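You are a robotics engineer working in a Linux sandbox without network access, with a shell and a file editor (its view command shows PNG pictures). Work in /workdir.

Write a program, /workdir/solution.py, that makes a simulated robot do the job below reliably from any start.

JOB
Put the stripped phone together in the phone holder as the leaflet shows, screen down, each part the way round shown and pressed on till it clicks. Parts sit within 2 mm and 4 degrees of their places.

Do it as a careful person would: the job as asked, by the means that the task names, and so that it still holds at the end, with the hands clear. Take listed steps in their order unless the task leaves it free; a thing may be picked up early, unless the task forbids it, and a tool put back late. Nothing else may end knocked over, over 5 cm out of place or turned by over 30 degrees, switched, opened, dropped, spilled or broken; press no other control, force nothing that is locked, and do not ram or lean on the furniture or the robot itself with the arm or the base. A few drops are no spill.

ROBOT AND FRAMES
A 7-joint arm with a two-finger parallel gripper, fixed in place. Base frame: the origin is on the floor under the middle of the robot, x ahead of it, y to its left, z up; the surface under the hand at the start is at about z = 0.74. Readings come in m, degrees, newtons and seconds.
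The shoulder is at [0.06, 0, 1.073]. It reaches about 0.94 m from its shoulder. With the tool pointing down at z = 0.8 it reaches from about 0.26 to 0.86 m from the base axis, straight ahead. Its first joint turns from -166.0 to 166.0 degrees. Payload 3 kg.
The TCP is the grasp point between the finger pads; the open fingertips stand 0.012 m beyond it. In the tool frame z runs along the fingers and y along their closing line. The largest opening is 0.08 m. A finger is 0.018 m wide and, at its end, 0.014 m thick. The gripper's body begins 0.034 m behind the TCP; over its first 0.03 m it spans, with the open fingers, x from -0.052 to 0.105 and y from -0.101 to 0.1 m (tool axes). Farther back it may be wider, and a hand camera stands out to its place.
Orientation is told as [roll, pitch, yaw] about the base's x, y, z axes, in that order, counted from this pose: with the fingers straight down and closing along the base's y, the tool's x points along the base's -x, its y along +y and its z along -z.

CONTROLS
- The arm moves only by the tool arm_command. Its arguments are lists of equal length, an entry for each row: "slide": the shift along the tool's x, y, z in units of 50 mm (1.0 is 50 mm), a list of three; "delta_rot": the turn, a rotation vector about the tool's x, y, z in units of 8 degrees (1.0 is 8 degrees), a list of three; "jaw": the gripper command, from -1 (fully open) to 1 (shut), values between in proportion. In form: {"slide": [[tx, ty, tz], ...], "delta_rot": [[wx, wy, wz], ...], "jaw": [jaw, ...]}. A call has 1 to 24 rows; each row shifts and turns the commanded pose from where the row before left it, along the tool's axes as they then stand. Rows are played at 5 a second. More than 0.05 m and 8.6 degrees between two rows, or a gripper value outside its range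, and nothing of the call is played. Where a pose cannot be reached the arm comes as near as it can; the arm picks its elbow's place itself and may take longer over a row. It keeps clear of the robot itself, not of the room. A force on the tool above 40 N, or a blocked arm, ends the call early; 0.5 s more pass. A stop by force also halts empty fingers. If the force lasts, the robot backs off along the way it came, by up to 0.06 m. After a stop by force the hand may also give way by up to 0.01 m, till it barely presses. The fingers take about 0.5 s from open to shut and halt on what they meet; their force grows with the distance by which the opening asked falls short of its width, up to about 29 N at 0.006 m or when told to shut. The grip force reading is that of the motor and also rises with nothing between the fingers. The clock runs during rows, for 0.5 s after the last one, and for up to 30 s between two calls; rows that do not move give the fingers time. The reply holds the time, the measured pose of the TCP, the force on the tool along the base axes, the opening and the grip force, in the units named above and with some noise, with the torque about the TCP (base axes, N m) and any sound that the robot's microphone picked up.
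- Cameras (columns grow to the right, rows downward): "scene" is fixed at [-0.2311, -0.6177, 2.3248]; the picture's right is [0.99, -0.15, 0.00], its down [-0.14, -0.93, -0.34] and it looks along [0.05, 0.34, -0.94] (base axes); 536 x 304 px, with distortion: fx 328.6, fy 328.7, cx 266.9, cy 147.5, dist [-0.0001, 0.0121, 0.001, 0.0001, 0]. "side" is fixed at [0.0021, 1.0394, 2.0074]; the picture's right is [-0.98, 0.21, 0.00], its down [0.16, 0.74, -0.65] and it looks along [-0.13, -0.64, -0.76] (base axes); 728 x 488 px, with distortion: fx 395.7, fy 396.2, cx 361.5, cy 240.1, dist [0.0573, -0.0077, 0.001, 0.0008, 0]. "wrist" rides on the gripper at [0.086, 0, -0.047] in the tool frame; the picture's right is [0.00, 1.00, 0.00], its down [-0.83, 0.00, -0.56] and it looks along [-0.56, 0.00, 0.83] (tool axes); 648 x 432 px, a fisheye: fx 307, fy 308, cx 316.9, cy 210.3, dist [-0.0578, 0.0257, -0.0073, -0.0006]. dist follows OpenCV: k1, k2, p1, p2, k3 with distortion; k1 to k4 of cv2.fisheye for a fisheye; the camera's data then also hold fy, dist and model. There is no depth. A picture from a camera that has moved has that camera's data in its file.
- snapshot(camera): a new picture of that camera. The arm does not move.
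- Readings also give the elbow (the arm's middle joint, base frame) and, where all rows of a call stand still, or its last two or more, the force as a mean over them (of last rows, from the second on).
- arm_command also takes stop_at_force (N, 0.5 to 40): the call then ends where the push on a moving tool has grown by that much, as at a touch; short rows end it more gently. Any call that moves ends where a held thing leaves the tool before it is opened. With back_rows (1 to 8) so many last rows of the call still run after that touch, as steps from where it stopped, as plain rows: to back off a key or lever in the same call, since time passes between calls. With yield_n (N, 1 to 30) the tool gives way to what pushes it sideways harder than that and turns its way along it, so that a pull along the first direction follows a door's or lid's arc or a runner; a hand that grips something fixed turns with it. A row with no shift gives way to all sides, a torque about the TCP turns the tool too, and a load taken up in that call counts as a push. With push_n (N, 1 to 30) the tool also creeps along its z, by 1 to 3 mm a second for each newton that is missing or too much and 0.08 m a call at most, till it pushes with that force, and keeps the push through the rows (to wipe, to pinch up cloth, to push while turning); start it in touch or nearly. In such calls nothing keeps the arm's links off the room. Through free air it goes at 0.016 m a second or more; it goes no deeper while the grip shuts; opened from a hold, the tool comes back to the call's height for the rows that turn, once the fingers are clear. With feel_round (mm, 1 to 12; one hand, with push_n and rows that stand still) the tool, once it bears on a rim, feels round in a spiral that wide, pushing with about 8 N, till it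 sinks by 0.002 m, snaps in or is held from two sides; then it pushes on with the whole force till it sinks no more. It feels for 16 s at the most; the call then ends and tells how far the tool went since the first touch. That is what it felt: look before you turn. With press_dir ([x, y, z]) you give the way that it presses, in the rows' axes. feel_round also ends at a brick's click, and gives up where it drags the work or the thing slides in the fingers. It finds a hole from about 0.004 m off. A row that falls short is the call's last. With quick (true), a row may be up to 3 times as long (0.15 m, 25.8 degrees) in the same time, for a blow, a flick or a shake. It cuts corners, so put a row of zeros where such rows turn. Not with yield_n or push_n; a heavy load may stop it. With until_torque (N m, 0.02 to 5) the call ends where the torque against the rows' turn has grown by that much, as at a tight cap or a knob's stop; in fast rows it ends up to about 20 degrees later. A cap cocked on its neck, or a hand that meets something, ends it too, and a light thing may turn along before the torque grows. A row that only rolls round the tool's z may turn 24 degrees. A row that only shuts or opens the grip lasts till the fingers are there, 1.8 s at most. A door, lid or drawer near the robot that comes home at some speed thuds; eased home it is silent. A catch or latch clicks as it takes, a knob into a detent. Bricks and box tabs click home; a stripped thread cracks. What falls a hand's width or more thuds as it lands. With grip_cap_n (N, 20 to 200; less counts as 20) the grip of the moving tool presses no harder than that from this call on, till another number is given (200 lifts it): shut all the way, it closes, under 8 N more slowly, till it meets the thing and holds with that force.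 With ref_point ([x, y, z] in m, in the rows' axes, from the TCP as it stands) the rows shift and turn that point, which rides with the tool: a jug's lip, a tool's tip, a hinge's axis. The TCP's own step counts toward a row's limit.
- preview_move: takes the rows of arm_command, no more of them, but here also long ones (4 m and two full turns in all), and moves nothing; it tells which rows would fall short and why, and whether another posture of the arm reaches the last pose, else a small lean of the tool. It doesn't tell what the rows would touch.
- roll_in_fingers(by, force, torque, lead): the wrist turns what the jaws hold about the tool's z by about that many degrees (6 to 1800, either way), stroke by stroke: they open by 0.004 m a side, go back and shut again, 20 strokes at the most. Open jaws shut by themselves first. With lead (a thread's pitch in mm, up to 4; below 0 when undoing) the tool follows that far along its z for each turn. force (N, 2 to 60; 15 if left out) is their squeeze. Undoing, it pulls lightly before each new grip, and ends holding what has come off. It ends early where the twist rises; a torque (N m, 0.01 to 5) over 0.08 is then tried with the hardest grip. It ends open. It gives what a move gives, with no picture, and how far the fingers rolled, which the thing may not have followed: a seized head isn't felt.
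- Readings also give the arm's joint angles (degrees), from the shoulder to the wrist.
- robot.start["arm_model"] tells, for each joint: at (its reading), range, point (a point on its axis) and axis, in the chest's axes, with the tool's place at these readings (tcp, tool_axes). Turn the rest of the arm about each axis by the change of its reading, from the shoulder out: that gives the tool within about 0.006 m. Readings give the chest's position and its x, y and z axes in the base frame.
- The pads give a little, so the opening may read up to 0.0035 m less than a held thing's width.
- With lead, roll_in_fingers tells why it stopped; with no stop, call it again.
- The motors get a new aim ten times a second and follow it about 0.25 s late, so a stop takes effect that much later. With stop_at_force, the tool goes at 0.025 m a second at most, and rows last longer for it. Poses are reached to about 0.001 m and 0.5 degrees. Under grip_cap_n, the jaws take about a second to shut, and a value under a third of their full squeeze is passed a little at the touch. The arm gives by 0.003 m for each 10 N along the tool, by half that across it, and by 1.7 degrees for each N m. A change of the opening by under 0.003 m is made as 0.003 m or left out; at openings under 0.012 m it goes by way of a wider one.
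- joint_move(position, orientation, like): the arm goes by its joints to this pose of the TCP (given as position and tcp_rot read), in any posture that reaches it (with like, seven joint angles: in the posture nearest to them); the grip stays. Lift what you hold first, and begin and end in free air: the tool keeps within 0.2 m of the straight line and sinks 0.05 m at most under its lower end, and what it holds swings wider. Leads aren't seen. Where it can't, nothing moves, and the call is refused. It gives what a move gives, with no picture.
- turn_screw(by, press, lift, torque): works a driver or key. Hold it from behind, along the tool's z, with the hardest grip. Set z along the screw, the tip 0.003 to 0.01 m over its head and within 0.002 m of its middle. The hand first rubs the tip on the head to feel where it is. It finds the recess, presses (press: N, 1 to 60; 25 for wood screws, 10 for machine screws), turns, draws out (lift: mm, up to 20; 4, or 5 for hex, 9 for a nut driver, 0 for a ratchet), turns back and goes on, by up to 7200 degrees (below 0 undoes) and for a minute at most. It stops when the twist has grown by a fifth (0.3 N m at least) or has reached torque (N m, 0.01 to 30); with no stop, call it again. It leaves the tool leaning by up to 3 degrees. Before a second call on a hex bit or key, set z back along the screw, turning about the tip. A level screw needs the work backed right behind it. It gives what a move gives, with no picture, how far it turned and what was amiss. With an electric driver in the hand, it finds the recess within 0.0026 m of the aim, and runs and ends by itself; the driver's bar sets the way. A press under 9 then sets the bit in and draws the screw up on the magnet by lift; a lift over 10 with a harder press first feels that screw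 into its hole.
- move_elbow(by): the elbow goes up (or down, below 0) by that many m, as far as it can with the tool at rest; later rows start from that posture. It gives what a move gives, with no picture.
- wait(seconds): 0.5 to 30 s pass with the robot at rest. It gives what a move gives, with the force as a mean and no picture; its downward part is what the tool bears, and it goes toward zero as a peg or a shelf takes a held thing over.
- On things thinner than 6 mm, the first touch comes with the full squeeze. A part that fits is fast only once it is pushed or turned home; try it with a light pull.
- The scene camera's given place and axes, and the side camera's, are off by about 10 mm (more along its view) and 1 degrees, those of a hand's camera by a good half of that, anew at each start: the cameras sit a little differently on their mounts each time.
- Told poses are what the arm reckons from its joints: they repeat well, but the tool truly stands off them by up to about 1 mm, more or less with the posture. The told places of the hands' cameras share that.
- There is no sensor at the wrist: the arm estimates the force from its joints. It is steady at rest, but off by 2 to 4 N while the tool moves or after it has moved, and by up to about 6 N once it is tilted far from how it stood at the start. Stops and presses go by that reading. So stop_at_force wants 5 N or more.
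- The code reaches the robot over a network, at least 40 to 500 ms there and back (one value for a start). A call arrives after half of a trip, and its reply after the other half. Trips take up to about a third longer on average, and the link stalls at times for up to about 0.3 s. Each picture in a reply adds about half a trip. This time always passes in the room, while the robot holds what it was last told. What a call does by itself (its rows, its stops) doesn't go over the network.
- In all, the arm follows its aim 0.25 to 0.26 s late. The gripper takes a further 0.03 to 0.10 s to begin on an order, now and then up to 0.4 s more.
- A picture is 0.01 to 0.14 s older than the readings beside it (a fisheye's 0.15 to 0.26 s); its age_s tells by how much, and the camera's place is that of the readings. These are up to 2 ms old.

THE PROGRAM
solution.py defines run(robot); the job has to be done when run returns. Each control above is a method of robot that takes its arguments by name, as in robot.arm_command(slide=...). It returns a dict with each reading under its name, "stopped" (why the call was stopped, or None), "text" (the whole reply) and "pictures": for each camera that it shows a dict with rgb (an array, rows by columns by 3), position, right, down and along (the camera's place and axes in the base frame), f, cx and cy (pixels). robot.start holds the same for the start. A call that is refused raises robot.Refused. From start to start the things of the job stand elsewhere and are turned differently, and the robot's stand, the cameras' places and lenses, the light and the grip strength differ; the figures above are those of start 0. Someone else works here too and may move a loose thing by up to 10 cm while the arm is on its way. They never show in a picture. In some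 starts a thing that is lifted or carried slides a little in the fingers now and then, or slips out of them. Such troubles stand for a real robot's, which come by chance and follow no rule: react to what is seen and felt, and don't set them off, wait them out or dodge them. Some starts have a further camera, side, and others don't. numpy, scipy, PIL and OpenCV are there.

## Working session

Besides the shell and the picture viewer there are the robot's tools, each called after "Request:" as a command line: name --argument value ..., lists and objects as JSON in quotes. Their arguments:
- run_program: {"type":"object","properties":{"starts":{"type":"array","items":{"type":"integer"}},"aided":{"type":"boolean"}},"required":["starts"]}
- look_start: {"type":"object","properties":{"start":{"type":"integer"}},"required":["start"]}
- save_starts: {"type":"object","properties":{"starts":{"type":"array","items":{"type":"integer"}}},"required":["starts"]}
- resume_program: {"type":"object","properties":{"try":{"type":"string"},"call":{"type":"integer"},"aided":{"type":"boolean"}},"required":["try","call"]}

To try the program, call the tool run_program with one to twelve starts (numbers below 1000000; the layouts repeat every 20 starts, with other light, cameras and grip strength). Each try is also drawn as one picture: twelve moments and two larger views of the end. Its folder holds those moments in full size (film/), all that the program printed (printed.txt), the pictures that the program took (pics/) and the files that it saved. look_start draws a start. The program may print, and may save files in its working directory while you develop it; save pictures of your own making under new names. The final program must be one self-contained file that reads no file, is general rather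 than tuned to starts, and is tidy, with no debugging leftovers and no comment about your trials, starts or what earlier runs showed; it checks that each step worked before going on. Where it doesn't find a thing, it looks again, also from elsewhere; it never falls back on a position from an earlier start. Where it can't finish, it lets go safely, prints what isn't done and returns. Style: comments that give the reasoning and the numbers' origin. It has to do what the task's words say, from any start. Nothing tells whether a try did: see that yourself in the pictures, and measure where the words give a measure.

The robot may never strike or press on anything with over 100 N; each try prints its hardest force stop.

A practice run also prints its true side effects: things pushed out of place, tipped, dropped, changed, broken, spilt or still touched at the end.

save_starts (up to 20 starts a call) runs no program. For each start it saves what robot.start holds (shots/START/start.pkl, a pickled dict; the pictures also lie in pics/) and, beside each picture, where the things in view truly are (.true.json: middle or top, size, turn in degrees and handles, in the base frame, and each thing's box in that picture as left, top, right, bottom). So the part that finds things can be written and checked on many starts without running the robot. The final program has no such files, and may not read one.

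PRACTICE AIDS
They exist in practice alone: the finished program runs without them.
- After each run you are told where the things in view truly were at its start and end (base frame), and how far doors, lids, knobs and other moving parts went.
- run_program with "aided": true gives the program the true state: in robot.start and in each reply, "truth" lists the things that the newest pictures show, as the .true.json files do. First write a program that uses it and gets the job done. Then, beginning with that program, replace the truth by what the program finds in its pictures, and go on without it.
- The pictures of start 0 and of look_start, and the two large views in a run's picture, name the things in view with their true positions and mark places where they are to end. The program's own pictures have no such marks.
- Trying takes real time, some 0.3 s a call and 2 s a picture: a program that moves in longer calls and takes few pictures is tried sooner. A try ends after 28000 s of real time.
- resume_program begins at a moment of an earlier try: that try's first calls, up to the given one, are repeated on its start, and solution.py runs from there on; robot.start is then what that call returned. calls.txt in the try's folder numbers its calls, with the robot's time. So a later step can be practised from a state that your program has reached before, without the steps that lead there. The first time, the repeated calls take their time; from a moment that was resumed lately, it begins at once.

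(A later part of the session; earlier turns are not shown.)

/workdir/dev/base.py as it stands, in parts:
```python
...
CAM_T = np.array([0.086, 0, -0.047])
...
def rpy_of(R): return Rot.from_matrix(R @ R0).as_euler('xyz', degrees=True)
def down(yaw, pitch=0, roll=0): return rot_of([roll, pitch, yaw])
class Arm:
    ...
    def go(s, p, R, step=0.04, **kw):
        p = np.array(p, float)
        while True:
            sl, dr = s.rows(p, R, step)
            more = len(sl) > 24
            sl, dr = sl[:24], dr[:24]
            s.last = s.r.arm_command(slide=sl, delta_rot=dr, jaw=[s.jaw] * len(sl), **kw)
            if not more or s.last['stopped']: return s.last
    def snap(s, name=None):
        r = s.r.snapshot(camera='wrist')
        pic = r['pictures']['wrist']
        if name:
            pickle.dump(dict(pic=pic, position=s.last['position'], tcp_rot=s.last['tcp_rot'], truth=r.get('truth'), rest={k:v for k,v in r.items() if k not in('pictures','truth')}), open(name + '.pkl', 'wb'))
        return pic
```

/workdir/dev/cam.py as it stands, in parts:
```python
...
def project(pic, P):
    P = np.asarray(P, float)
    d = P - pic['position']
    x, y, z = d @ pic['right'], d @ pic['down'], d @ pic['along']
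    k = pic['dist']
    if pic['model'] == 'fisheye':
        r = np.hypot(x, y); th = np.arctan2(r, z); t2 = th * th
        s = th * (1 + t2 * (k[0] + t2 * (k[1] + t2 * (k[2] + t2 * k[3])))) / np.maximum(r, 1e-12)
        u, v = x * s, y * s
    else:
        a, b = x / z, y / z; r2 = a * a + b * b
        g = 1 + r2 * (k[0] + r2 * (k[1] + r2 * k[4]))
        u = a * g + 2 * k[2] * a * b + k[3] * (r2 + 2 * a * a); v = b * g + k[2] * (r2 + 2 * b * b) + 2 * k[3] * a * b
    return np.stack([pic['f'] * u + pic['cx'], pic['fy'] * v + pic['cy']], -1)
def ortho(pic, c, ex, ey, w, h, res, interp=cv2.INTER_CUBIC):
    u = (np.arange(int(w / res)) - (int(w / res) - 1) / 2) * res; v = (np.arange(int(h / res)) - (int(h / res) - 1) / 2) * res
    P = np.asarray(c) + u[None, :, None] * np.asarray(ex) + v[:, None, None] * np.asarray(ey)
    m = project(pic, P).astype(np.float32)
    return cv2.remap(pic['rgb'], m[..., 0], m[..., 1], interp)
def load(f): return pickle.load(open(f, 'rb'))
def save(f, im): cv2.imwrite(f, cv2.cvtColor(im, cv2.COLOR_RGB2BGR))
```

View /workdir/v/raw.png

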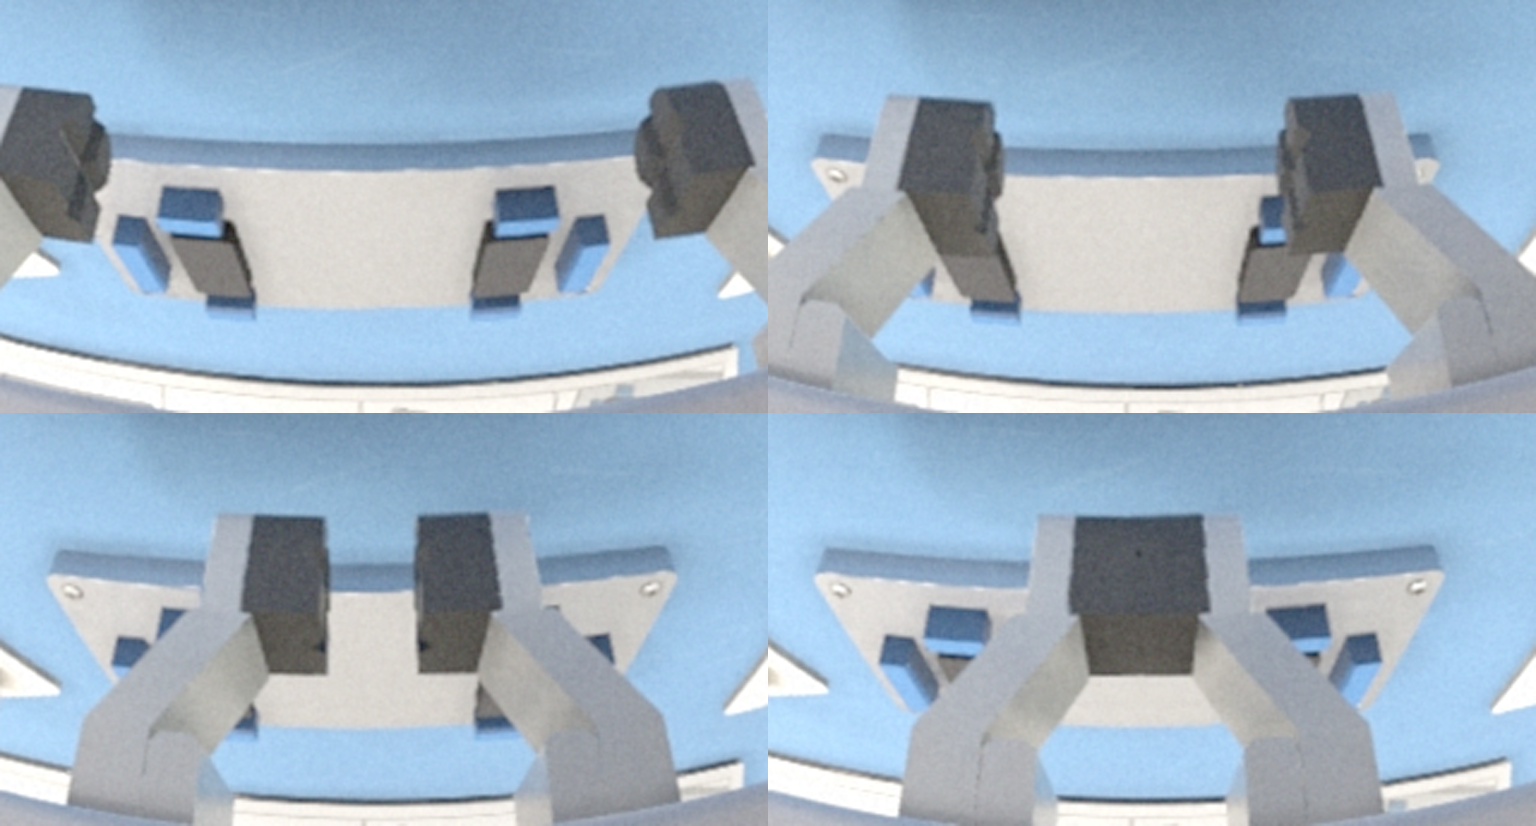

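View /workdir/v/raw2.png

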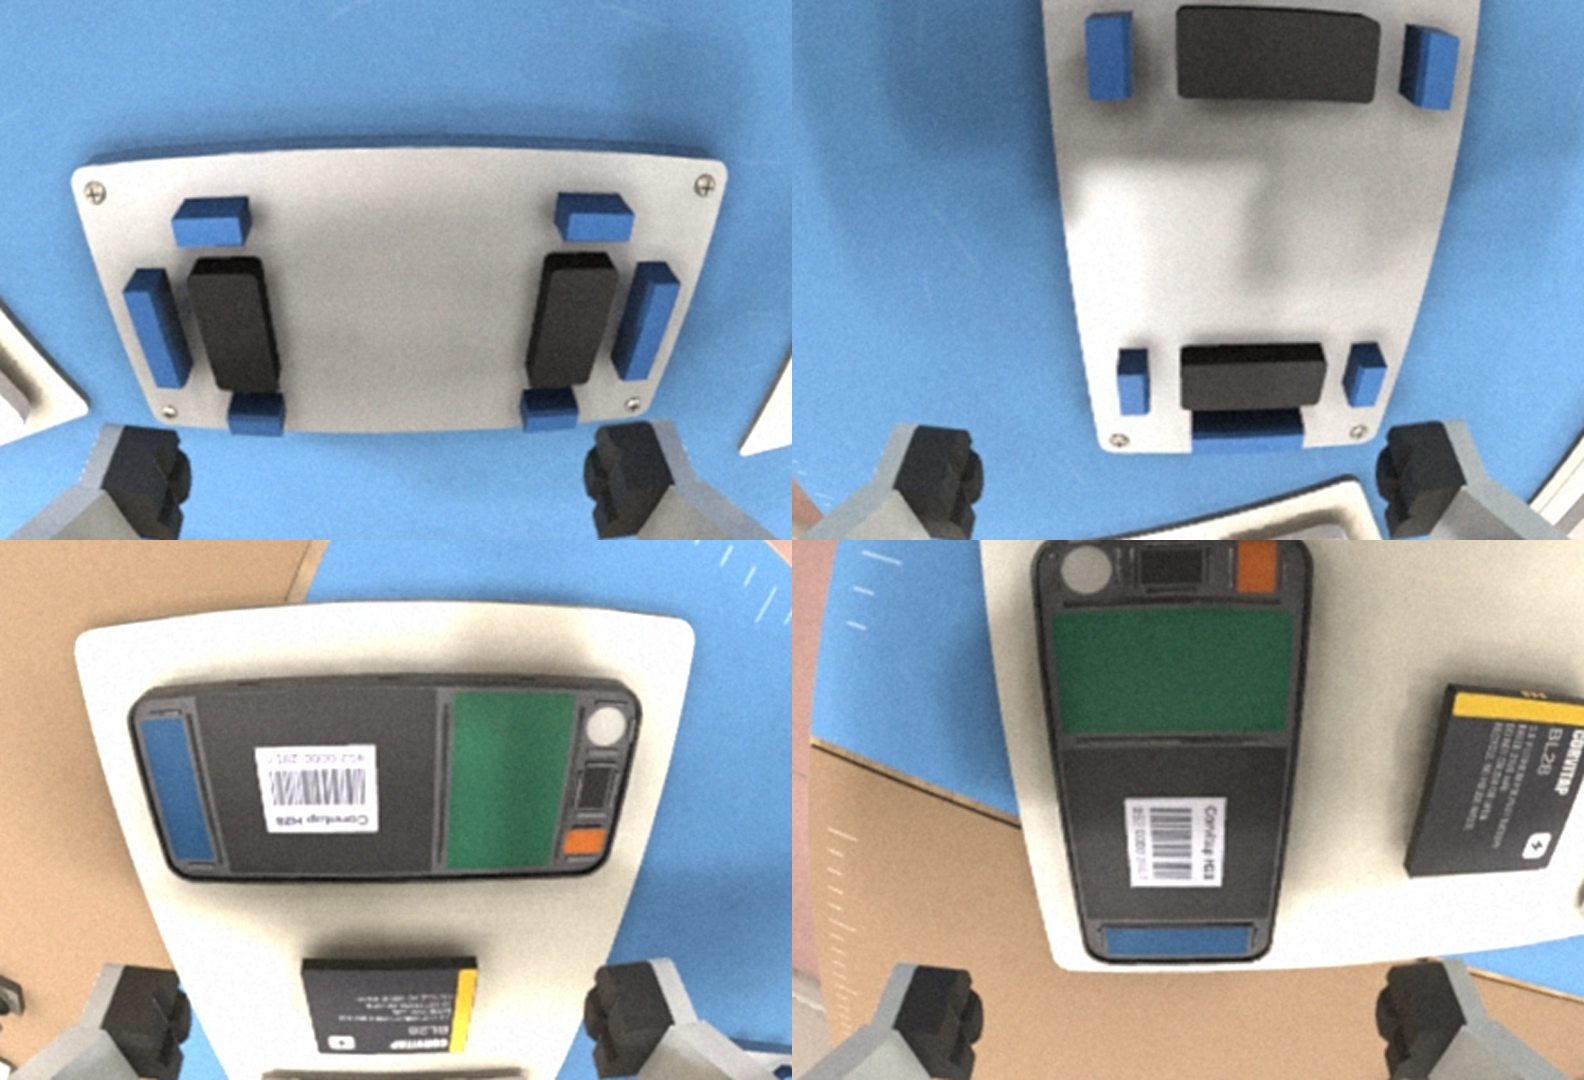

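```bash
cd /workdir; cat > dev/fit.py <<'E'
"""dev tools: edge measurement + bundle adjustment (mm for models, m for world)"""
import numpy as np, cv2, pickle
from scipy.spatial.transform import Rotation as Rot
from scipy.optimize import least_squares
from scipy.ndimage import gaussian_filter1d
from cam import project, load, save, ortho
R0 = np.diag([-1.0, 1.0, -1.0])
def rot_of(rpy): return Rot.from_euler('xyz', rpy, degrees=True).as_matrix() @ R0
def corrected(pic, cal, dp=(0,0,0), dr=(0,0,0)):
    """cal: shift (mm) and turn (deg) in the told camera axes"""
    A = np.stack([pic['right'], pic['down'], pic['along']], 1)
    U, _, Vt = np.linalg.svd(A); A = U @ Vt
    B = Rot.from_rotvec(np.radians(dr)).as_matrix() @ A @ Rot.from_rotvec(np.radians(cal[3:6])).as_matrix()
    q = dict(pic); q['position'] = pic['position'] + A @ np.asarray(cal[:3]) * 1e-3 + np.asarray(dp) * 1e-3
    q['right'], q['down'], q['along'] = B.T
    return q
def ring(cx, cy, w, h, r, counts=None, step=1.0, sides='NESW'):
    """points, normals of a rounded rectangle; counts fixes the number of samples"""
    if counts is None:
        counts = (int(max(0, (w - 2 * max(r, 0.7)) / step + 0.999)), int(max(0, (h - 2 * max(r, 0.7)) / step + 0.999)), int(r * 1.57 / step + 0.5) if r > 1.5 else 0)
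    nw, nh, nr = counts; P, N = [], []; m = max(r, 0.7)
    tw = ((np.arange(nw) + 0.5) / max(nw, 1) - 0.5) * (w - 2 * m); th = ((np.arange(nh) + 0.5) / max(nh, 1) - 0.5) * (h - 2 * m)
    for s, c in ((1, 'N'), (-1, 'S')):
        if c in sides: P += [(cx + t, cy + s * h / 2) for t in tw]; N += [(0, s)] * nw
    for s, c in ((1, 'E'), (-1, 'W')):
        if c in sides: P += [(cx + s * w / 2, cy + t) for t in th]; N += [(s, 0)] * nh
    for k in range(4 * nr):
        a = (k + 0.5) / nr * np.pi / 2; n = np.array([np.cos(a), np.sin(a)])
        if ('E' if n[0] > 0 else 'W') in sides and ('N' if n[1] > 0 else 'S') in sides:
            P.append(np.array([cx, cy]) + np.sign(n) * [w / 2 - r, h / 2 - r] + r * n); N.append(n)
    return np.array(P, float).reshape(-1, 2), np.array(N, float).reshape(-1, 2), counts
def pose_R(yaw): return Rot.from_euler('z', yaw, degrees=True).as_matrix()
def measure(pic, P, T, N, D, reach):
    u = project(pic, P); t = project(pic, P + 1e-4 * T) - u; t /= np.linalg.norm(t, axis=1, keepdims=True)
    m = np.stack([-t[:, 1], t[:, 0]], 1); m *= np.sign(np.sum(m * (project(pic, P + 1e-4 * N) - u), 1))[:, None]
    s = np.arange(-reach - 2, reach + 2.01, 0.25)
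    img = pic['rgb'].astype(np.float32); prof = 0
    for k in (-1, 0, 1):
        q = (u[:, None] + s[None, :, None] * m[:, None] + k * t[:, None]).astype(np.float32)
        prof = prof + cv2.remap(img, q[..., 0], q[..., 1], cv2.INTER_CUBIC) / 3
    D = D / np.linalg.norm(D, axis=1, keepdims=True)
    g = gaussian_filter1d(np.einsum('nsc,nc->ns', prof, D), 2.4, axis=1, order=1, mode='nearest') * 4
    inner = g[:, 8:-8]; i = np.argmax(inner, 1) + 8; r = np.arange(len(u))
    a, b, c = g[r, i - 1], g[r, i], g[r, i + 1]
    ok = (b >= a) & (b >= c) & (b > 4)
    off = s[i] + 0.25 * 0.5 * (a - c) / np.minimum(a - 2 * b + c, -1e-6)
    ok &= (u[:, 0] > 5) & (u[:, 0] < 642) & (u[:, 1] > 5) & (u[:, 1] < 426) & (np.hypot(u[:, 0] - 317, u[:, 1] - 210) < 300)
    off = np.where(ok, off, 0)
    return u + off[:, None] * m, m, ok * np.minimum(1, b / 15), off
def bundle(views, objs, cal, free_cal=True, view_sig=(0.3, 0.03), reaches=(5, 3, 2, 1.5, 1.5), verbose=True, finger_mask=True):
    """objs: name -> dict(pose=[x,y,z(m),yaw], shapes=[dict(n,g=[cx,cy,w,h,r,z,low],D,free,sides)], views=[idx], free_pose)"""
    V = np.zeros((len(views), 6)); cal = np.array(cal, float); bloom = np.zeros(1)
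    for o in objs.values():
        o['pose'] = np.array(o['pose'], float)
        for s in o['shapes']: s['g'] = np.array(s['g'], float); s['counts'] = ring(*s['g'][:5])[2]
    slots = [(cal, i, 0, 5 if i < 3 else 1) for i in range(6) if free_cal] + [(bloom, 0, 0, 0.5)]
    slots += [(V[k], i, 0, view_sig[i // 3]) for k in range(len(views)) for i in range(6) if view_sig[i // 3] > 0]
    for o in objs.values():
        slots += [(o['pose'], i, o['pose'][i], 20) for i in o.get('free_pose', range(4))]
        for s in o['shapes']: slots += [(s['g'], i, s['g'][i], 3) for i in s.get('free', ())]
    def geom(o):
        P, N, D, L, I = [], [], [], [], []
        for j, s in enumerate(o['shapes']):
            g = s['g']; r = g[2] / 2 if s.get('round') else g[4]
            p, n, _ = ring(g[0], g[1], g[2], g[2] if s.get('round') else g[3], r, s['counts'], sides=s.get('sides', 'NESW'))
            P.append(np.c_[p, np.full(len(p), g[5])]); N.append(np.c_[n, np.zeros(len(p))]); D += [s['D']] * len(p); I += [j] * len(p)
            L += [g[6] if len(g) > 6 else g[5]] * len(p)
        R = pose_R(o['pose'][3]); P = np.vstack(P); Q = P.copy(); Q[:, 2] = L
        return (P @ R.T + o['pose'][:3]) * 1e-3, (Q @ R.T + o['pose'][:3]) * 1e-3, np.vstack(N) @ R.T, np.array(D, float), np.array(I)
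    for reach in reaches:
        obs = []
        for name, o in objs.items():
            P, Q, N, D, I = geom(o)
            for k in o['views']:
                pic = corrected(views[k], cal, V[k, :3], V[k, 3:])
                near = np.sum(N * (pic['position'] - P), 1) > 0
                X = np.where(near[:, None], Q, P)
                q, m, w, off = measure(pic, X, np.cross([0, 0, 1], N), N, D, reach)
                mode = np.array([o['shapes'][j].get('only', '') for j in I])
                w = w * ~((mode == 'far') & near) * ~((mode == 'near') & ~near)
                if finger_mask: w = w * ~((q[:, 1] > 290) & (np.abs(q[:, 0] - 317) > 100)) * (q[:, 1] < 390)
                obs.append((name, k, near, q, m, w, np.sign(D.sum(1)), I))
        def res(x, split=False):
            for (arr, i, _, _), v in zip(slots, x): arr[i] = v
            G = {n: geom(o) for n, o in objs.items()}
            pics = [corrected(v, cal, V[k, :3], V[k, 3:]) for k, v in enumerate(views)]
            out = []
            for name, k, near, q, m, w, sg, I in obs:
                P, Q = G[name][:2]
                out.append((np.sum((project(pics[k], np.where(near[:, None], Q, P)) - q) * m, 1) - bloom[0] * sg) * w)
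            if split: return out
            return np.concatenate(out)
        x = np.array([a[i] for a, i, _, _ in slots]); x0 = np.array([s[2] for s in slots]); sg0 = np.array([s[3] for s in slots])
        r = res(x); J = np.stack([(res(x + 1e-3 * e) - r) / 1e-3 for e in np.eye(len(x))], 1)
        dx = np.zeros(len(x))
        for it in range(12):
            rr = r + J @ dx; c = max(0.25, reach / 2 * 0.6 ** it); W = 1 / (1 + (rr / c) ** 2) / 0.5 ** 2
            H = J.T @ (J * W[:, None]) + np.diag(1 / sg0 ** 2)
            dx = -np.linalg.solve(H, J.T @ (W * r) + (x - x0) / sg0 ** 2)
        r = res(x + dx)
    if verbose:
        np.set_printoptions(precision=2, suppress=True, linewidth=160)
        print('cal', cal, 'bloom', bloom, 'med', np.median(np.abs(r[r != 0])))
        out = res(x + dx, True)
        for n, o in objs.items():
            print(n, o['pose'])
            for j, s in enumerate(o['shapes']):
                rr = np.concatenate([e[(ob[7] == j) & (ob[5] > 0)] for e, ob in zip(out, obs) if ob[0] == n])
                print('   %-10s' % s['n'], s['g'], len(rr), 'med %.2f' % np.median(np.abs(rr)) if len(rr) else '')
    return cal, V
def mosaic(views, cal, V, idx, pose, z, w, h, res=0.1, c=(0, 0)):
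    R = pose_R(pose[3]); acc = []
    for k in idx:
        pic = corrected(views[k], cal, V[k, :3], V[k, 3:])
        acc.append(ortho(pic, (np.array(pose[:3]) + R @ [c[0], c[1], z]) * 1e-3, R[:, 0], -R[:, 1], w * 1e-3, h * 1e-3, res * 1e-3).astype(np.float32))
    return acc
def grid(im, res, c=(0, 0), every=10):
    im = np.ascontiguousarray(np.clip(im, 0, 255).astype(np.uint8)); h, w = im.shape[:2]
    for v in range(-200, 201):
        x = int(round((v - c[0]) / res + (w - 1) / 2)); y = int(round(-(v - c[1]) / res + (h - 1) / 2)); L = 14 if v % every == 0 else 9 if v % 5 == 0 else 4
        if 0 <= x < w:
            cv2.line(im, (x, 0), (x, L), (255, 0, 0), 1)
            if v % every == 0: cv2.putText(im, str(v), (x - 10, 28), 0, 0.45, (255, 0, 0), 1)
        if 0 <= y < h:
            cv2.line(im, (0, y), (L, y), (255, 0, 0), 1)
            if v % every == 0: cv2.putText(im, str(v), (16, y + 5), 0, 0.45, (255, 0, 0), 1)
    return im
E
cat > /tmp/c.py <<'E'
import sys; sys.path.insert(0,'dev')
from fit import *
d='runs/003_start0/'
views=[load(d+'frame_%d.pkl'%i)['pic'] for i in range(9)]
F=(0,1,2,3)
G=np.array([90,90,90.])
objs=dict(frame=dict(pose=[456,-368,756,-65],views=range(9),shapes=[
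 dict(n='label',g=[15,0,28,24,0,0],D=[-1,-1,-1],free=(0,1,2,3)),
 dict(n='green',g=[-30,0,28,49,0,0],D=[1,-1,0.3],free=(0,1,2,3)),
 dict(n='blue',g=[51,0,11.5,41,0,0],D=[1,0,-1],free=(0,1,2,3)),
 dict(n='orange',g=[-52.6,15.5,11,8,0,0],D=[-1,-0.3,0.3],free=(0,1,2,3)),
 dict(n='disc',g=[-52.5,-16.5,10.5,10.5,5.25,0],round=True,D=[-1,-1,-1],free=(0,1,2)),
 dict(n='outer',g=[0,0,123,57,8,1,-5],D=[1,1,1],free=(2,3,4,5,6)),
 ]))
cal,V=bundle(views,objs,np.zeros(6),reaches=(14,10,6,3,2,1.5,1.5))
print(V)
pickle.dump((cal,V,objs),open('/tmp/b0.pkl','wb'))
a=mosaic(views,cal,V,range(9),objs['frame']['pose'],0,135,66,0.1)
save('v/a.png',grid(255*(np.median(a,0)/255)**0.7,0.1))
E
time python3 /tmp/c.py
```

```text
cal [ 1.22  3.14 -1.16 -0.13  0.15  0.78] bloom [0.48] med 0.11321467744091868
frame [ 455.94 -368.58  754.77  -65.08]
   label      [16.01 -0.   27.95 23.94  0.    0.  ] 900 med 0.11
   green      [-29.97  -0.06  28.47  50.51   0.     0.  ] 1350 med 0.10
   blue       [52.84 -0.02 11.52 42.08  0.    0.  ] 918 med 0.11
   orange     [-53.65  16.97  11.59   7.27   0.     0.  ] 301 med 0.22
   disc       [-52.99 -17.06   9.71  10.5    5.25   0.  ] 288 med 0.11
   outer      [  0.     0.   123.17  56.82   8.28   1.76  -3.48] 3110 med 0.12
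[[ 0.13 -0.06 -0.1  -0.    0.01 -0.02]
 [-0.09  0.09  0.02 -0.   -0.   -0.  ]
 [ 0.02 -0.08  0.01 -0.01 -0.01  0.01]
 [-0.03 -0.13 -0.06  0.    0.    0.  ]
 [-0.12  0.    0.07  0.01  0.01  0.02]
 [-0.02  0.39 -0.02  0.02  0.    0.  ]
 [-0.09 -0.15  0.14  0.01 -0.01 -0.01]
 [ 0.16 -0.11  0.04  0.    0.   -0.  ]
 [ 0.03  0.05 -0.09 -0.   -0.    0.  ]]
real	0m4.779s
user	0m4.517s
sys	0m0.730s
```

View /workdir/v/a.png

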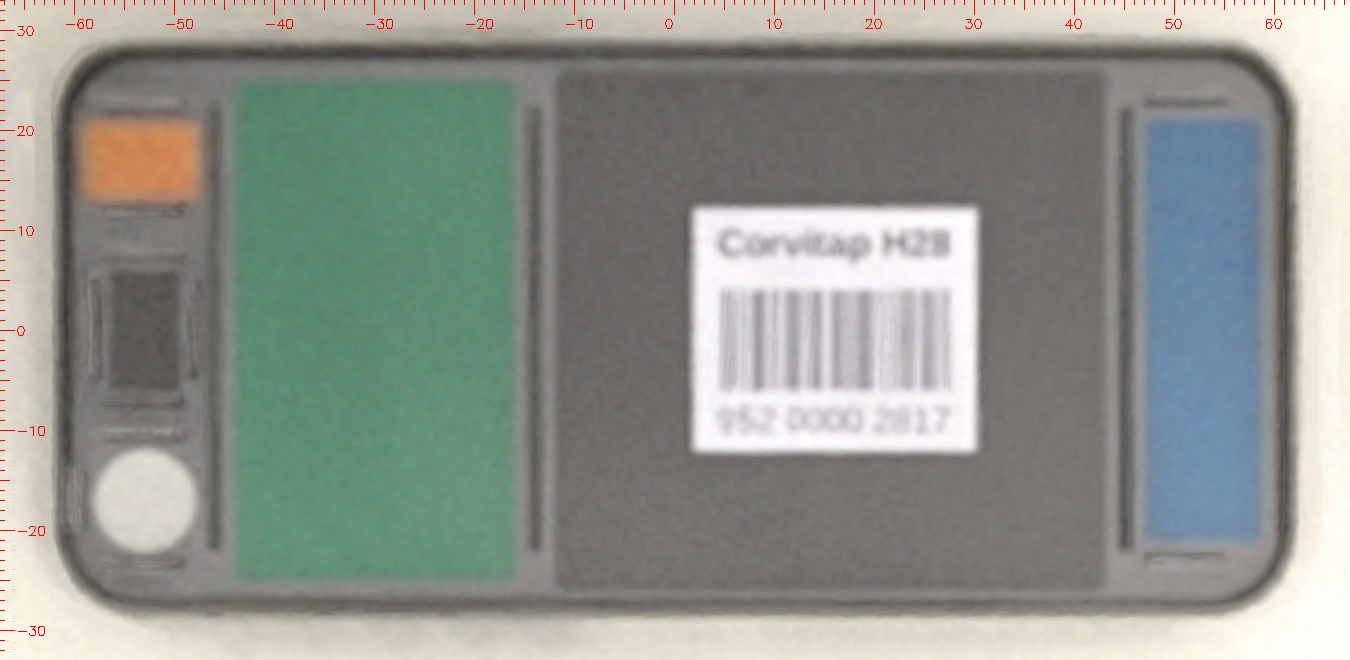

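```bash
cd /workdir; cat > dev/ex3.py <<'E'
def run(robot):
    a = Arm(robot)
    def still(n=3):
        a.last = robot.arm_command(slide=[[0,0,0]]*n, delta_rot=[[0,0,0]]*n, jaw=[a.jaw]*n); return a.last
    def look(pt, d, R, name):
        along = R @ np.array([-0.56, 0, 0.83])
        p = np.array(pt) - along * d - R @ CAM_T
        r = a.go(p, R); still(2)
        a.snap(name)
    out = open('log.txt', 'w')
    rng = np.random.default_rng(0)
    for t in range(8):
        p = np.array([0.55, -0.09, 0.80]) + rng.uniform(-0.02, 0.02, 3); R = down(rng.uniform(-20, 20) + (90 if t > 3 else 0))
        a.go(p, R)
        s = ''
        for k in range(6):
            e = (a.p - p) * 1e3; er = np.degrees(Rot.from_matrix(a.R @ R.T).as_rotvec())
            s += '[%4.1f %4.1f %4.1f|%4.1f %4.1f %4.1f] ' % (*e, *er)
            a.go(p, R)
        print(s, file=out)
    for t in range(3):
        s = ''; p0 = a.p
        for k in range(14):
            v = np.eye(3)[t] * 0.004 * (1 if k < 7 else -1)
            a.last = robot.arm_command(slide=[v.tolist()], delta_rot=[[0,0,0]], jaw=[a.jaw])
            s += '[%4.1f %4.1f %4.1f] ' % tuple(a.R.T @ (a.p - p0) * 1e3)
        print(s, file=out)
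    for name, pt, y0 in [('sA', [0.450, 0.187, 0.755], 2), ('sB', [0.453, 0.103, 0.755], 2), ('main', [0.532, 0.193, 0.754], 2), ('chg', [0.535, 0.108, 0.754], 2),
                         ('cov', [0.624, 0.191, 0.755], 2), ('spk', [0.627, 0.111, 0.756], 2), ('bat', [0.539, -0.329, 0.756], 25), ('shell', [0.622, -0.29, 0.759], 25)]:
        a.go([pt[0], pt[1], 0.86], down(y0))
        dd = 0.125
        for i, (y, t, d) in enumerate([(90, 0, dd), (90, 28, dd), (0, 0, dd), (0, 30, dd), (0, -25, 0.15), (-90, 0, dd), (-90, 28, dd), (-160, 5, dd)]):
            if abs(y0 + y - rpy_of(a.R)[2]) > 100: a.go([pt[0], pt[1], 0.86], down(y0 + y / 2))
            look(pt, d, down(y0 + y, t), '%s_%d' % (name, i))
        a.go([pt[0], pt[1], 0.86], down(y0 - 80))
        a.go([pt[0], pt[1], 0.86], down(y0))
    out.close()
E
cat dev/base.py dev/ex3.py > solution.py
```

```text
(no output)
```

Request:
run_program --starts '[0]'

```text
start 0: the program ran to its end; ended at 355 s after 314 calls; force stops 0; side effects: none; picture: runs/004_start0/film.png
truly, at the start (base frame, m): phone frame middle [0.456, -0.368, 0.754], turned -65.0 degrees; coin motor middle [0.449, 0.208, 0.753], turned -88.0 degrees; grilled earpiece middle [0.451, 0.166, 0.753], turned -88.0 degrees; headphone module middle [0.452, 0.124, 0.753], turned -88.0 degrees; phone main board middle [0.532, 0.193, 0.753], turned -88.0 degrees; square camera middle [0.454, 0.082, 0.754], turned -88.0 degrees; narrow charging board middle [0.535, 0.108, 0.753], turned -88.0 degrees; inner cover middle [0.624, 0.191, 0.753], turned -88.0 degrees; long loudspeaker middle [0.627, 0.111, 0.754], turned -88.0 degrees; flat battery middle [0.539, -0.329, 0.754], turned -65.0 degrees; phone back shell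 middle [0.622, -0.29, 0.755], turned -65.0 degrees; large parts rest middle [0.539, -0.329, 0.749], turned -65.0 degrees; phone leaflet middle [0.849, -0.094, 0.873], turned -93.0 degrees; small parts rest middle [0.543, 0.148, 0.748], turned -88.0 degrees
truly, at the end (base frame, m): phone frame middle [0.456, -0.368, 0.754], turned -65.0 degrees; phone main board middle [0.532, 0.193, 0.753], turned -88.0 degrees; narrow charging board middle [0.535, 0.108, 0.753], turned -88.0 degrees; inner cover middle [0.624, 0.191, 0.753], turned -88.0 degrees; long loudspeaker middle [0.627, 0.111, 0.754], turned -88.0 degrees; flat battery middle [0.539, -0.329, 0.754], turned -65.0 degrees; phone back shell middle [0.622, -0.29, 0.755], turned -65.0 degrees; large parts rest middle [0.539, -0.329, 0.749], turned -65.0 degrees; worn thumb stick middle [0.648, -0.495, 0.753], turned -90.0 degrees; worn thumb stick middle [0.648, -0.56, 0.753], turned -90.0 degrees; phone leaflet middle [0.849, -0.094, 0.873], turned -93.0 degrees; new thumb stick middle [0.595, -0.692, 0.766], turned -90.0 degrees; controller faceplate middle [0.598, -0.715, 0.761], turned -90.0 degrees; game controller middle [0.574, -0.715, 0.751], turned -90.0 degrees
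```

```bash
cd /workdir; cat runs/004_start0/log.txt
```

```text
[-0.2  0.1  0.1| 0.2 -0.1  0.1] [-0.2  0.2 -0.3|-0.3  0.0 -0.4] [ 0.8  0.3 -0.4| 0.2 -0.2  0.1] [-0.4 -0.9  0.4| 0.2 -0.2  0.1] [-0.2 -0.1 -0.5|-0.2  0.5  0.1] [-0.2  0.2  0.6| 0.2 -0.2 -0.3] 
[ 0.9  0.4  0.4| 0.2  0.1  0.1] [-0.1  0.7 -0.1| 0.2  0.1 -0.1] [-0.3 -0.2  0.2|-0.4 -0.3 -0.1] [-0.0 -0.1 -0.3| 0.2  0.1 -0.1] [-0.1 -0.1 -0.3| 0.2  0.1 -0.1] [-0.2 -0.0 -0.3|-0.4 -0.3 -0.1] 
[-0.0 -0.1  0.5| 0.1 -0.3 -0.4] [ 0.3 -0.0  0.5| 0.2  0.2  0.3] [ 0.1  0.3 -0.6|-0.3 -0.1  0.3] [-0.0  0.3  0.7| 0.1 -0.3 -0.2] [ 0.1 -1.0 -0.6| 0.2  0.2 -0.2] [-0.0  0.6  0.5|-0.3  0.3  0.4] 
[-0.7  0.1  0.0| 0.1  0.1  0.4] [ 0.8  0.4 -0.2| 0.1  0.1 -0.4] [-1.4 -0.3 -0.3|-0.3 -0.2 -0.0] [ 1.1 -0.0  1.0|-0.3 -0.2 -0.0] [-0.2 -0.1 -0.4| 0.2  0.1 -0.0] [-0.1 -0.1 -0.2| 0.2  0.1 -0.0] 
[-0.0  0.2  0.0|-0.0 -0.2  0.3] [-0.0 -0.1  0.1| 0.1 -0.2  0.1] [ 0.1 -0.1  0.2| 0.1 -0.2  0.1] [ 0.2 -0.1  0.1| 0.1  0.3  0.1] [ 0.4 -0.1  0.3|-0.3  0.0 -0.4] [-0.5  0.6  0.1|-0.3  0.0  0.1] 
[-0.2  0.5 -1.1| 0.2 -0.2 -0.1] [ 0.8 -0.3  0.7|-0.3 -0.0 -0.1] [ 0.2  0.3 -0.2| 0.1  0.3  0.2] [ 0.3 -0.6  0.4| 0.0 -0.1 -0.2] [ 0.3 -0.3  0.3| 0.0 -0.1 -0.1] [-0.3  0.4 -0.5| 0.0 -0.1  0.4] 
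[-0.1 -0.5  0.9|-0.1  0.5 -0.1] [ 0.1 -0.3 -0.2|-0.2 -0.1 -0.2] [-0.0  0.7 -0.1| 0.4 -0.2  0.3] [-0.3 -0.1 -0.5|-0.1 -0.0 -0.2] [ 0.5 -0.3  0.1|-0.1 -0.0  0.4] [-0.4 -0.3  0.2|-0.1 -0.1 -0.2] 
[-0.4  0.2 -0.7| 0.5 -0.1 -0.6] [ 1.0  0.4  0.6|-0.0 -0.1  0.1] [-0.6 -0.4 -0.5|-0.0 -0.1  0.1] [-0.4  0.7  0.6|-0.0 -0.1  0.1] [ 0.7 -0.7 -0.5| 0.0  0.4  0.1] [ 0.7  0.7  0.5|-0.0 -0.1 -0.4] 
[-0.1  0.1 -0.0] [ 1.1  0.2  0.1] [ 1.1  0.2  0.1] [ 1.1  0.2  0.1] [ 1.1  0.2  0.1] [ 1.1  0.2  0.1] [ 1.9  0.4  0.1] [ 1.9  0.4  0.1] [ 0.8  0.2  0.2] [ 0.8  0.2  0.2] [ 0.8  0.2  0.2] [ 0.8  0.2  0.2] [ 0.8  0.2  0.2] [-0.1  0.1  0.1] 
[ 0.0  0.0  0.0] [ 0.0  0.0  0.0] [ 0.0  0.0  0.0] [ 0.1  1.0  0.2] [ 0.1  1.0  0.2] [ 0.1  1.0  0.2] [ 0.1  1.0  0.3] [ 0.1  1.0  0.2] [ 0.1  1.0  0.3] [ 0.1  1.0  0.2] [ 0.1  1.0  0.2] [ 0.1  1.0  0.3] [-0.0 -0.1 -0.1] [ 0.1 -0.0  0.0] 
[-0.1  0.0 -0.0] [-0.1  0.0 -0.0] [-0.1  0.1  0.9] [-0.1  0.1  0.8] [-0.1  0.1  0.9] [-0.1  0.1  0.9] [-0.1  0.1  0.9] [-0.1  0.1  0.9] [-0.1  0.1  0.9] [-0.1  0.1  0.9] [-0.1  0.1  0.9] [-0.1  0.1  0.9] [-0.1  0.2  0.1] [-0.1  0.2  0.1] 
```

```bash
cd /workdir; cat > /tmp/c.py <<'E'
import sys; sys.path.insert(0,'dev')
from fit import *
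d='runs/004_start0/'
cal=pickle.load(open('/tmp/b0.pkl','rb'))[0]
L=lambda n:[load(d+n+'_%d.pkl'%i)['pic'] for i in range(8)]
V=np.zeros((8,6))
items=[('sA',[449,208,755,-88]),('sA',[451,166,755,-88]),('sB',[452,124,755,-88]),('sB',[454,82,757,-88])]
rows=[]
for n,p in items:
    a=mosaic(L(n),cal,V,range(8),p,0,24,24,0.125)
    rows.append(np.hstack(a))
save('v/a.png',(255*(np.vstack(rows)/255)**0.8).astype(np.uint8))
rows=[]
for n,p in [('main',[532,193,753,-88]),('chg',[535,108,753,-88]),('cov',[624,191,755,-88]),('spk',[627,111,757,-88])]:
    v=L(n); r=[]
    for k in (0,2,4,5,7):
        u=project(corrected(v[k],cal),np.array(p[:3])*1e-3).astype(int)
        r.append(cv2.resize(v[k]['rgb'][u[1]-80:u[1]+80,u[0]-90:u[0]+90],None,fx=2,fy=2,interpolation=cv2.INTER_CUBIC))
    rows.append(np.hstack(r))
save('v/b.png',(255*(np.vstack(rows)/255)**0.8).astype(np.uint8))
E
time python3 /tmp/c.py
```

```text
real	0m1.021s
user	0m0.794s
sys	0m0.273s
```

View /workdir/v/a.png

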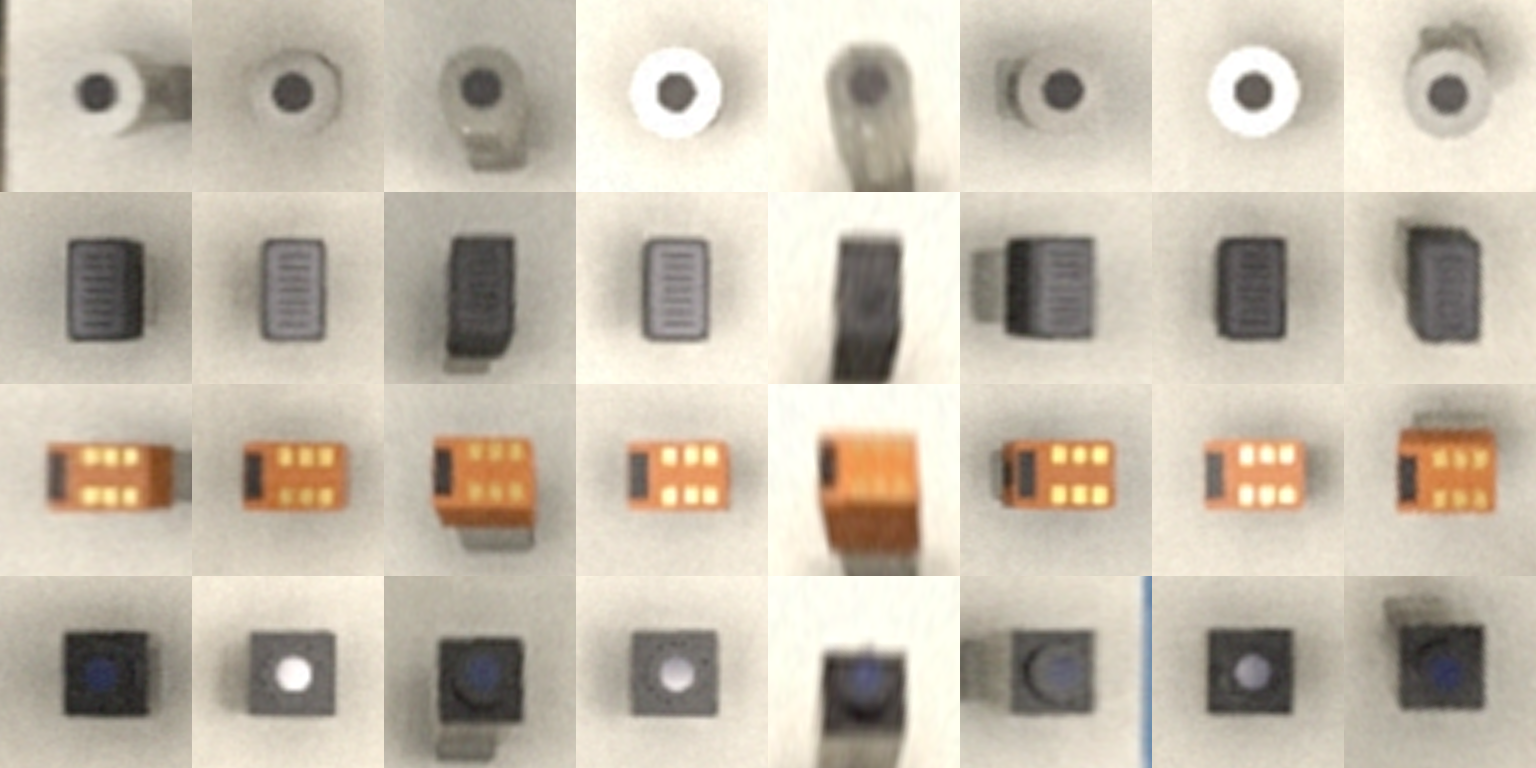

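View /workdir/v/b.png

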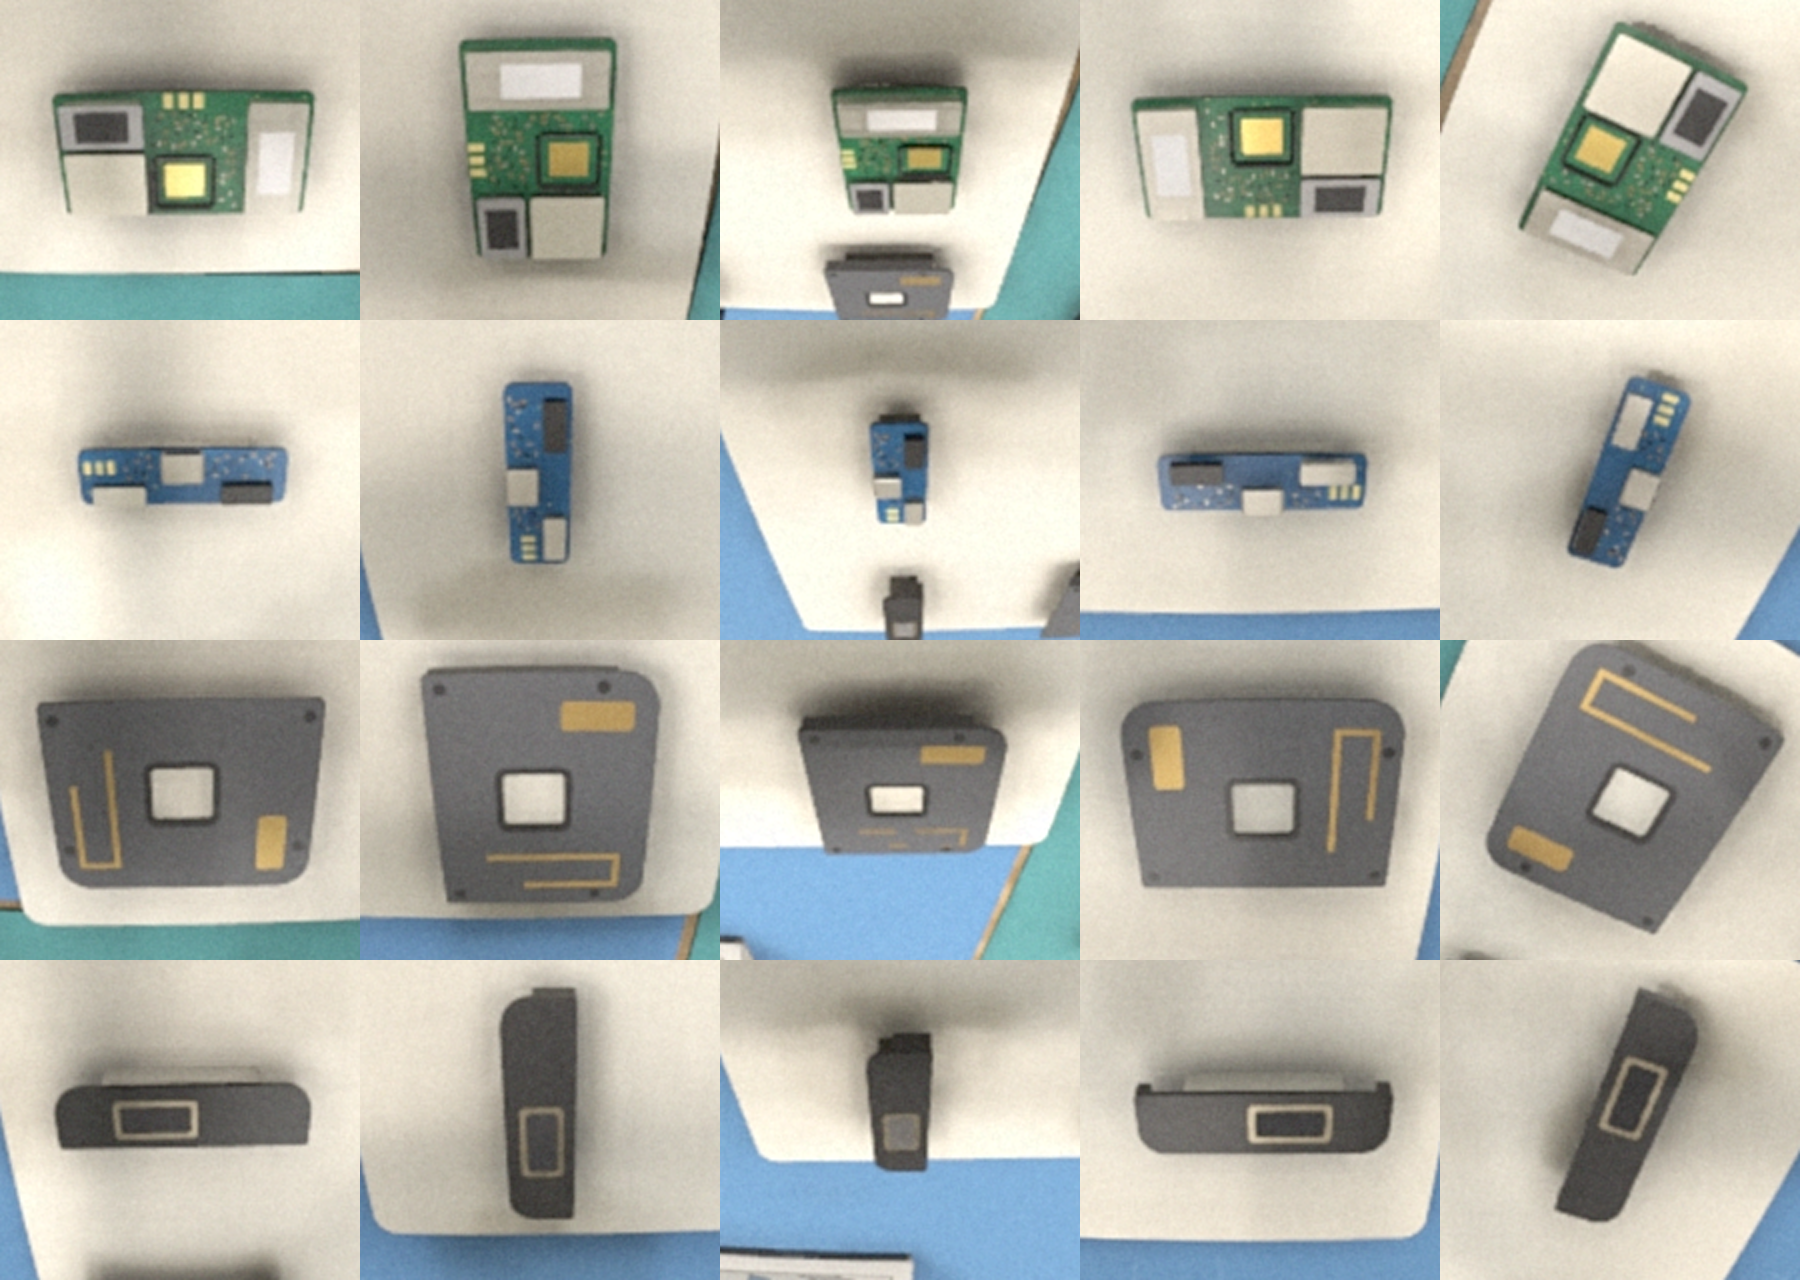

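```bash
cd /workdir; cat > /tmp/c.py <<'E'
import sys; sys.path.insert(0,'dev')
from fit import *
d='runs/004_start0/'
cal=pickle.load(open('/tmp/b0.pkl','rb'))[0]
L=lambda n:[load(d+n+'_%d.pkl'%i)['pic'] for i in range(8)]
V=np.zeros((8,6)); r=[]
for n,p,w in [('main',[532,193,753,-88],42),('chg',[535,108,752.5,-88],26),('cov',[624,191,755,-88],54),('spk',[627,111,757,-88],26)]:
    r.append(grid(255*(np.mean(mosaic(L(n),cal,V,(1,3,6),p,0,w,66,0.1),0)/255)**0.8,0.1))
a=np.hstack(r); r=[]
for n,p,w in [('bat',[539,-329,756,-65],66),('shell',[622,-290,759,-65],140)]:
    r.append(grid(255*(np.mean(mosaic(L(n),cal,V,(1,3,6),p,0,w,70,0.14),0)/255)**(0.8 if n=='bat' else 3),0.14))
b=np.hstack(r); b=np.pad(b,((0,0),(0,a.shape[1]-b.shape[1]),(0,0)))
save('v/a.png',np.vstack([a,b]))
v=L('shell'); ims=[v[k]['rgb'][20:340,100:540] for k in (0,2,3,4,5,7)]
save('v/b.png',np.vstack([np.hstack(ims[:3]),np.hstack(ims[3:])]))
E
time python3 /tmp/c.py
```

```text
real	0m1.211s
user	0m1.160s
sys	0m0.282s
```

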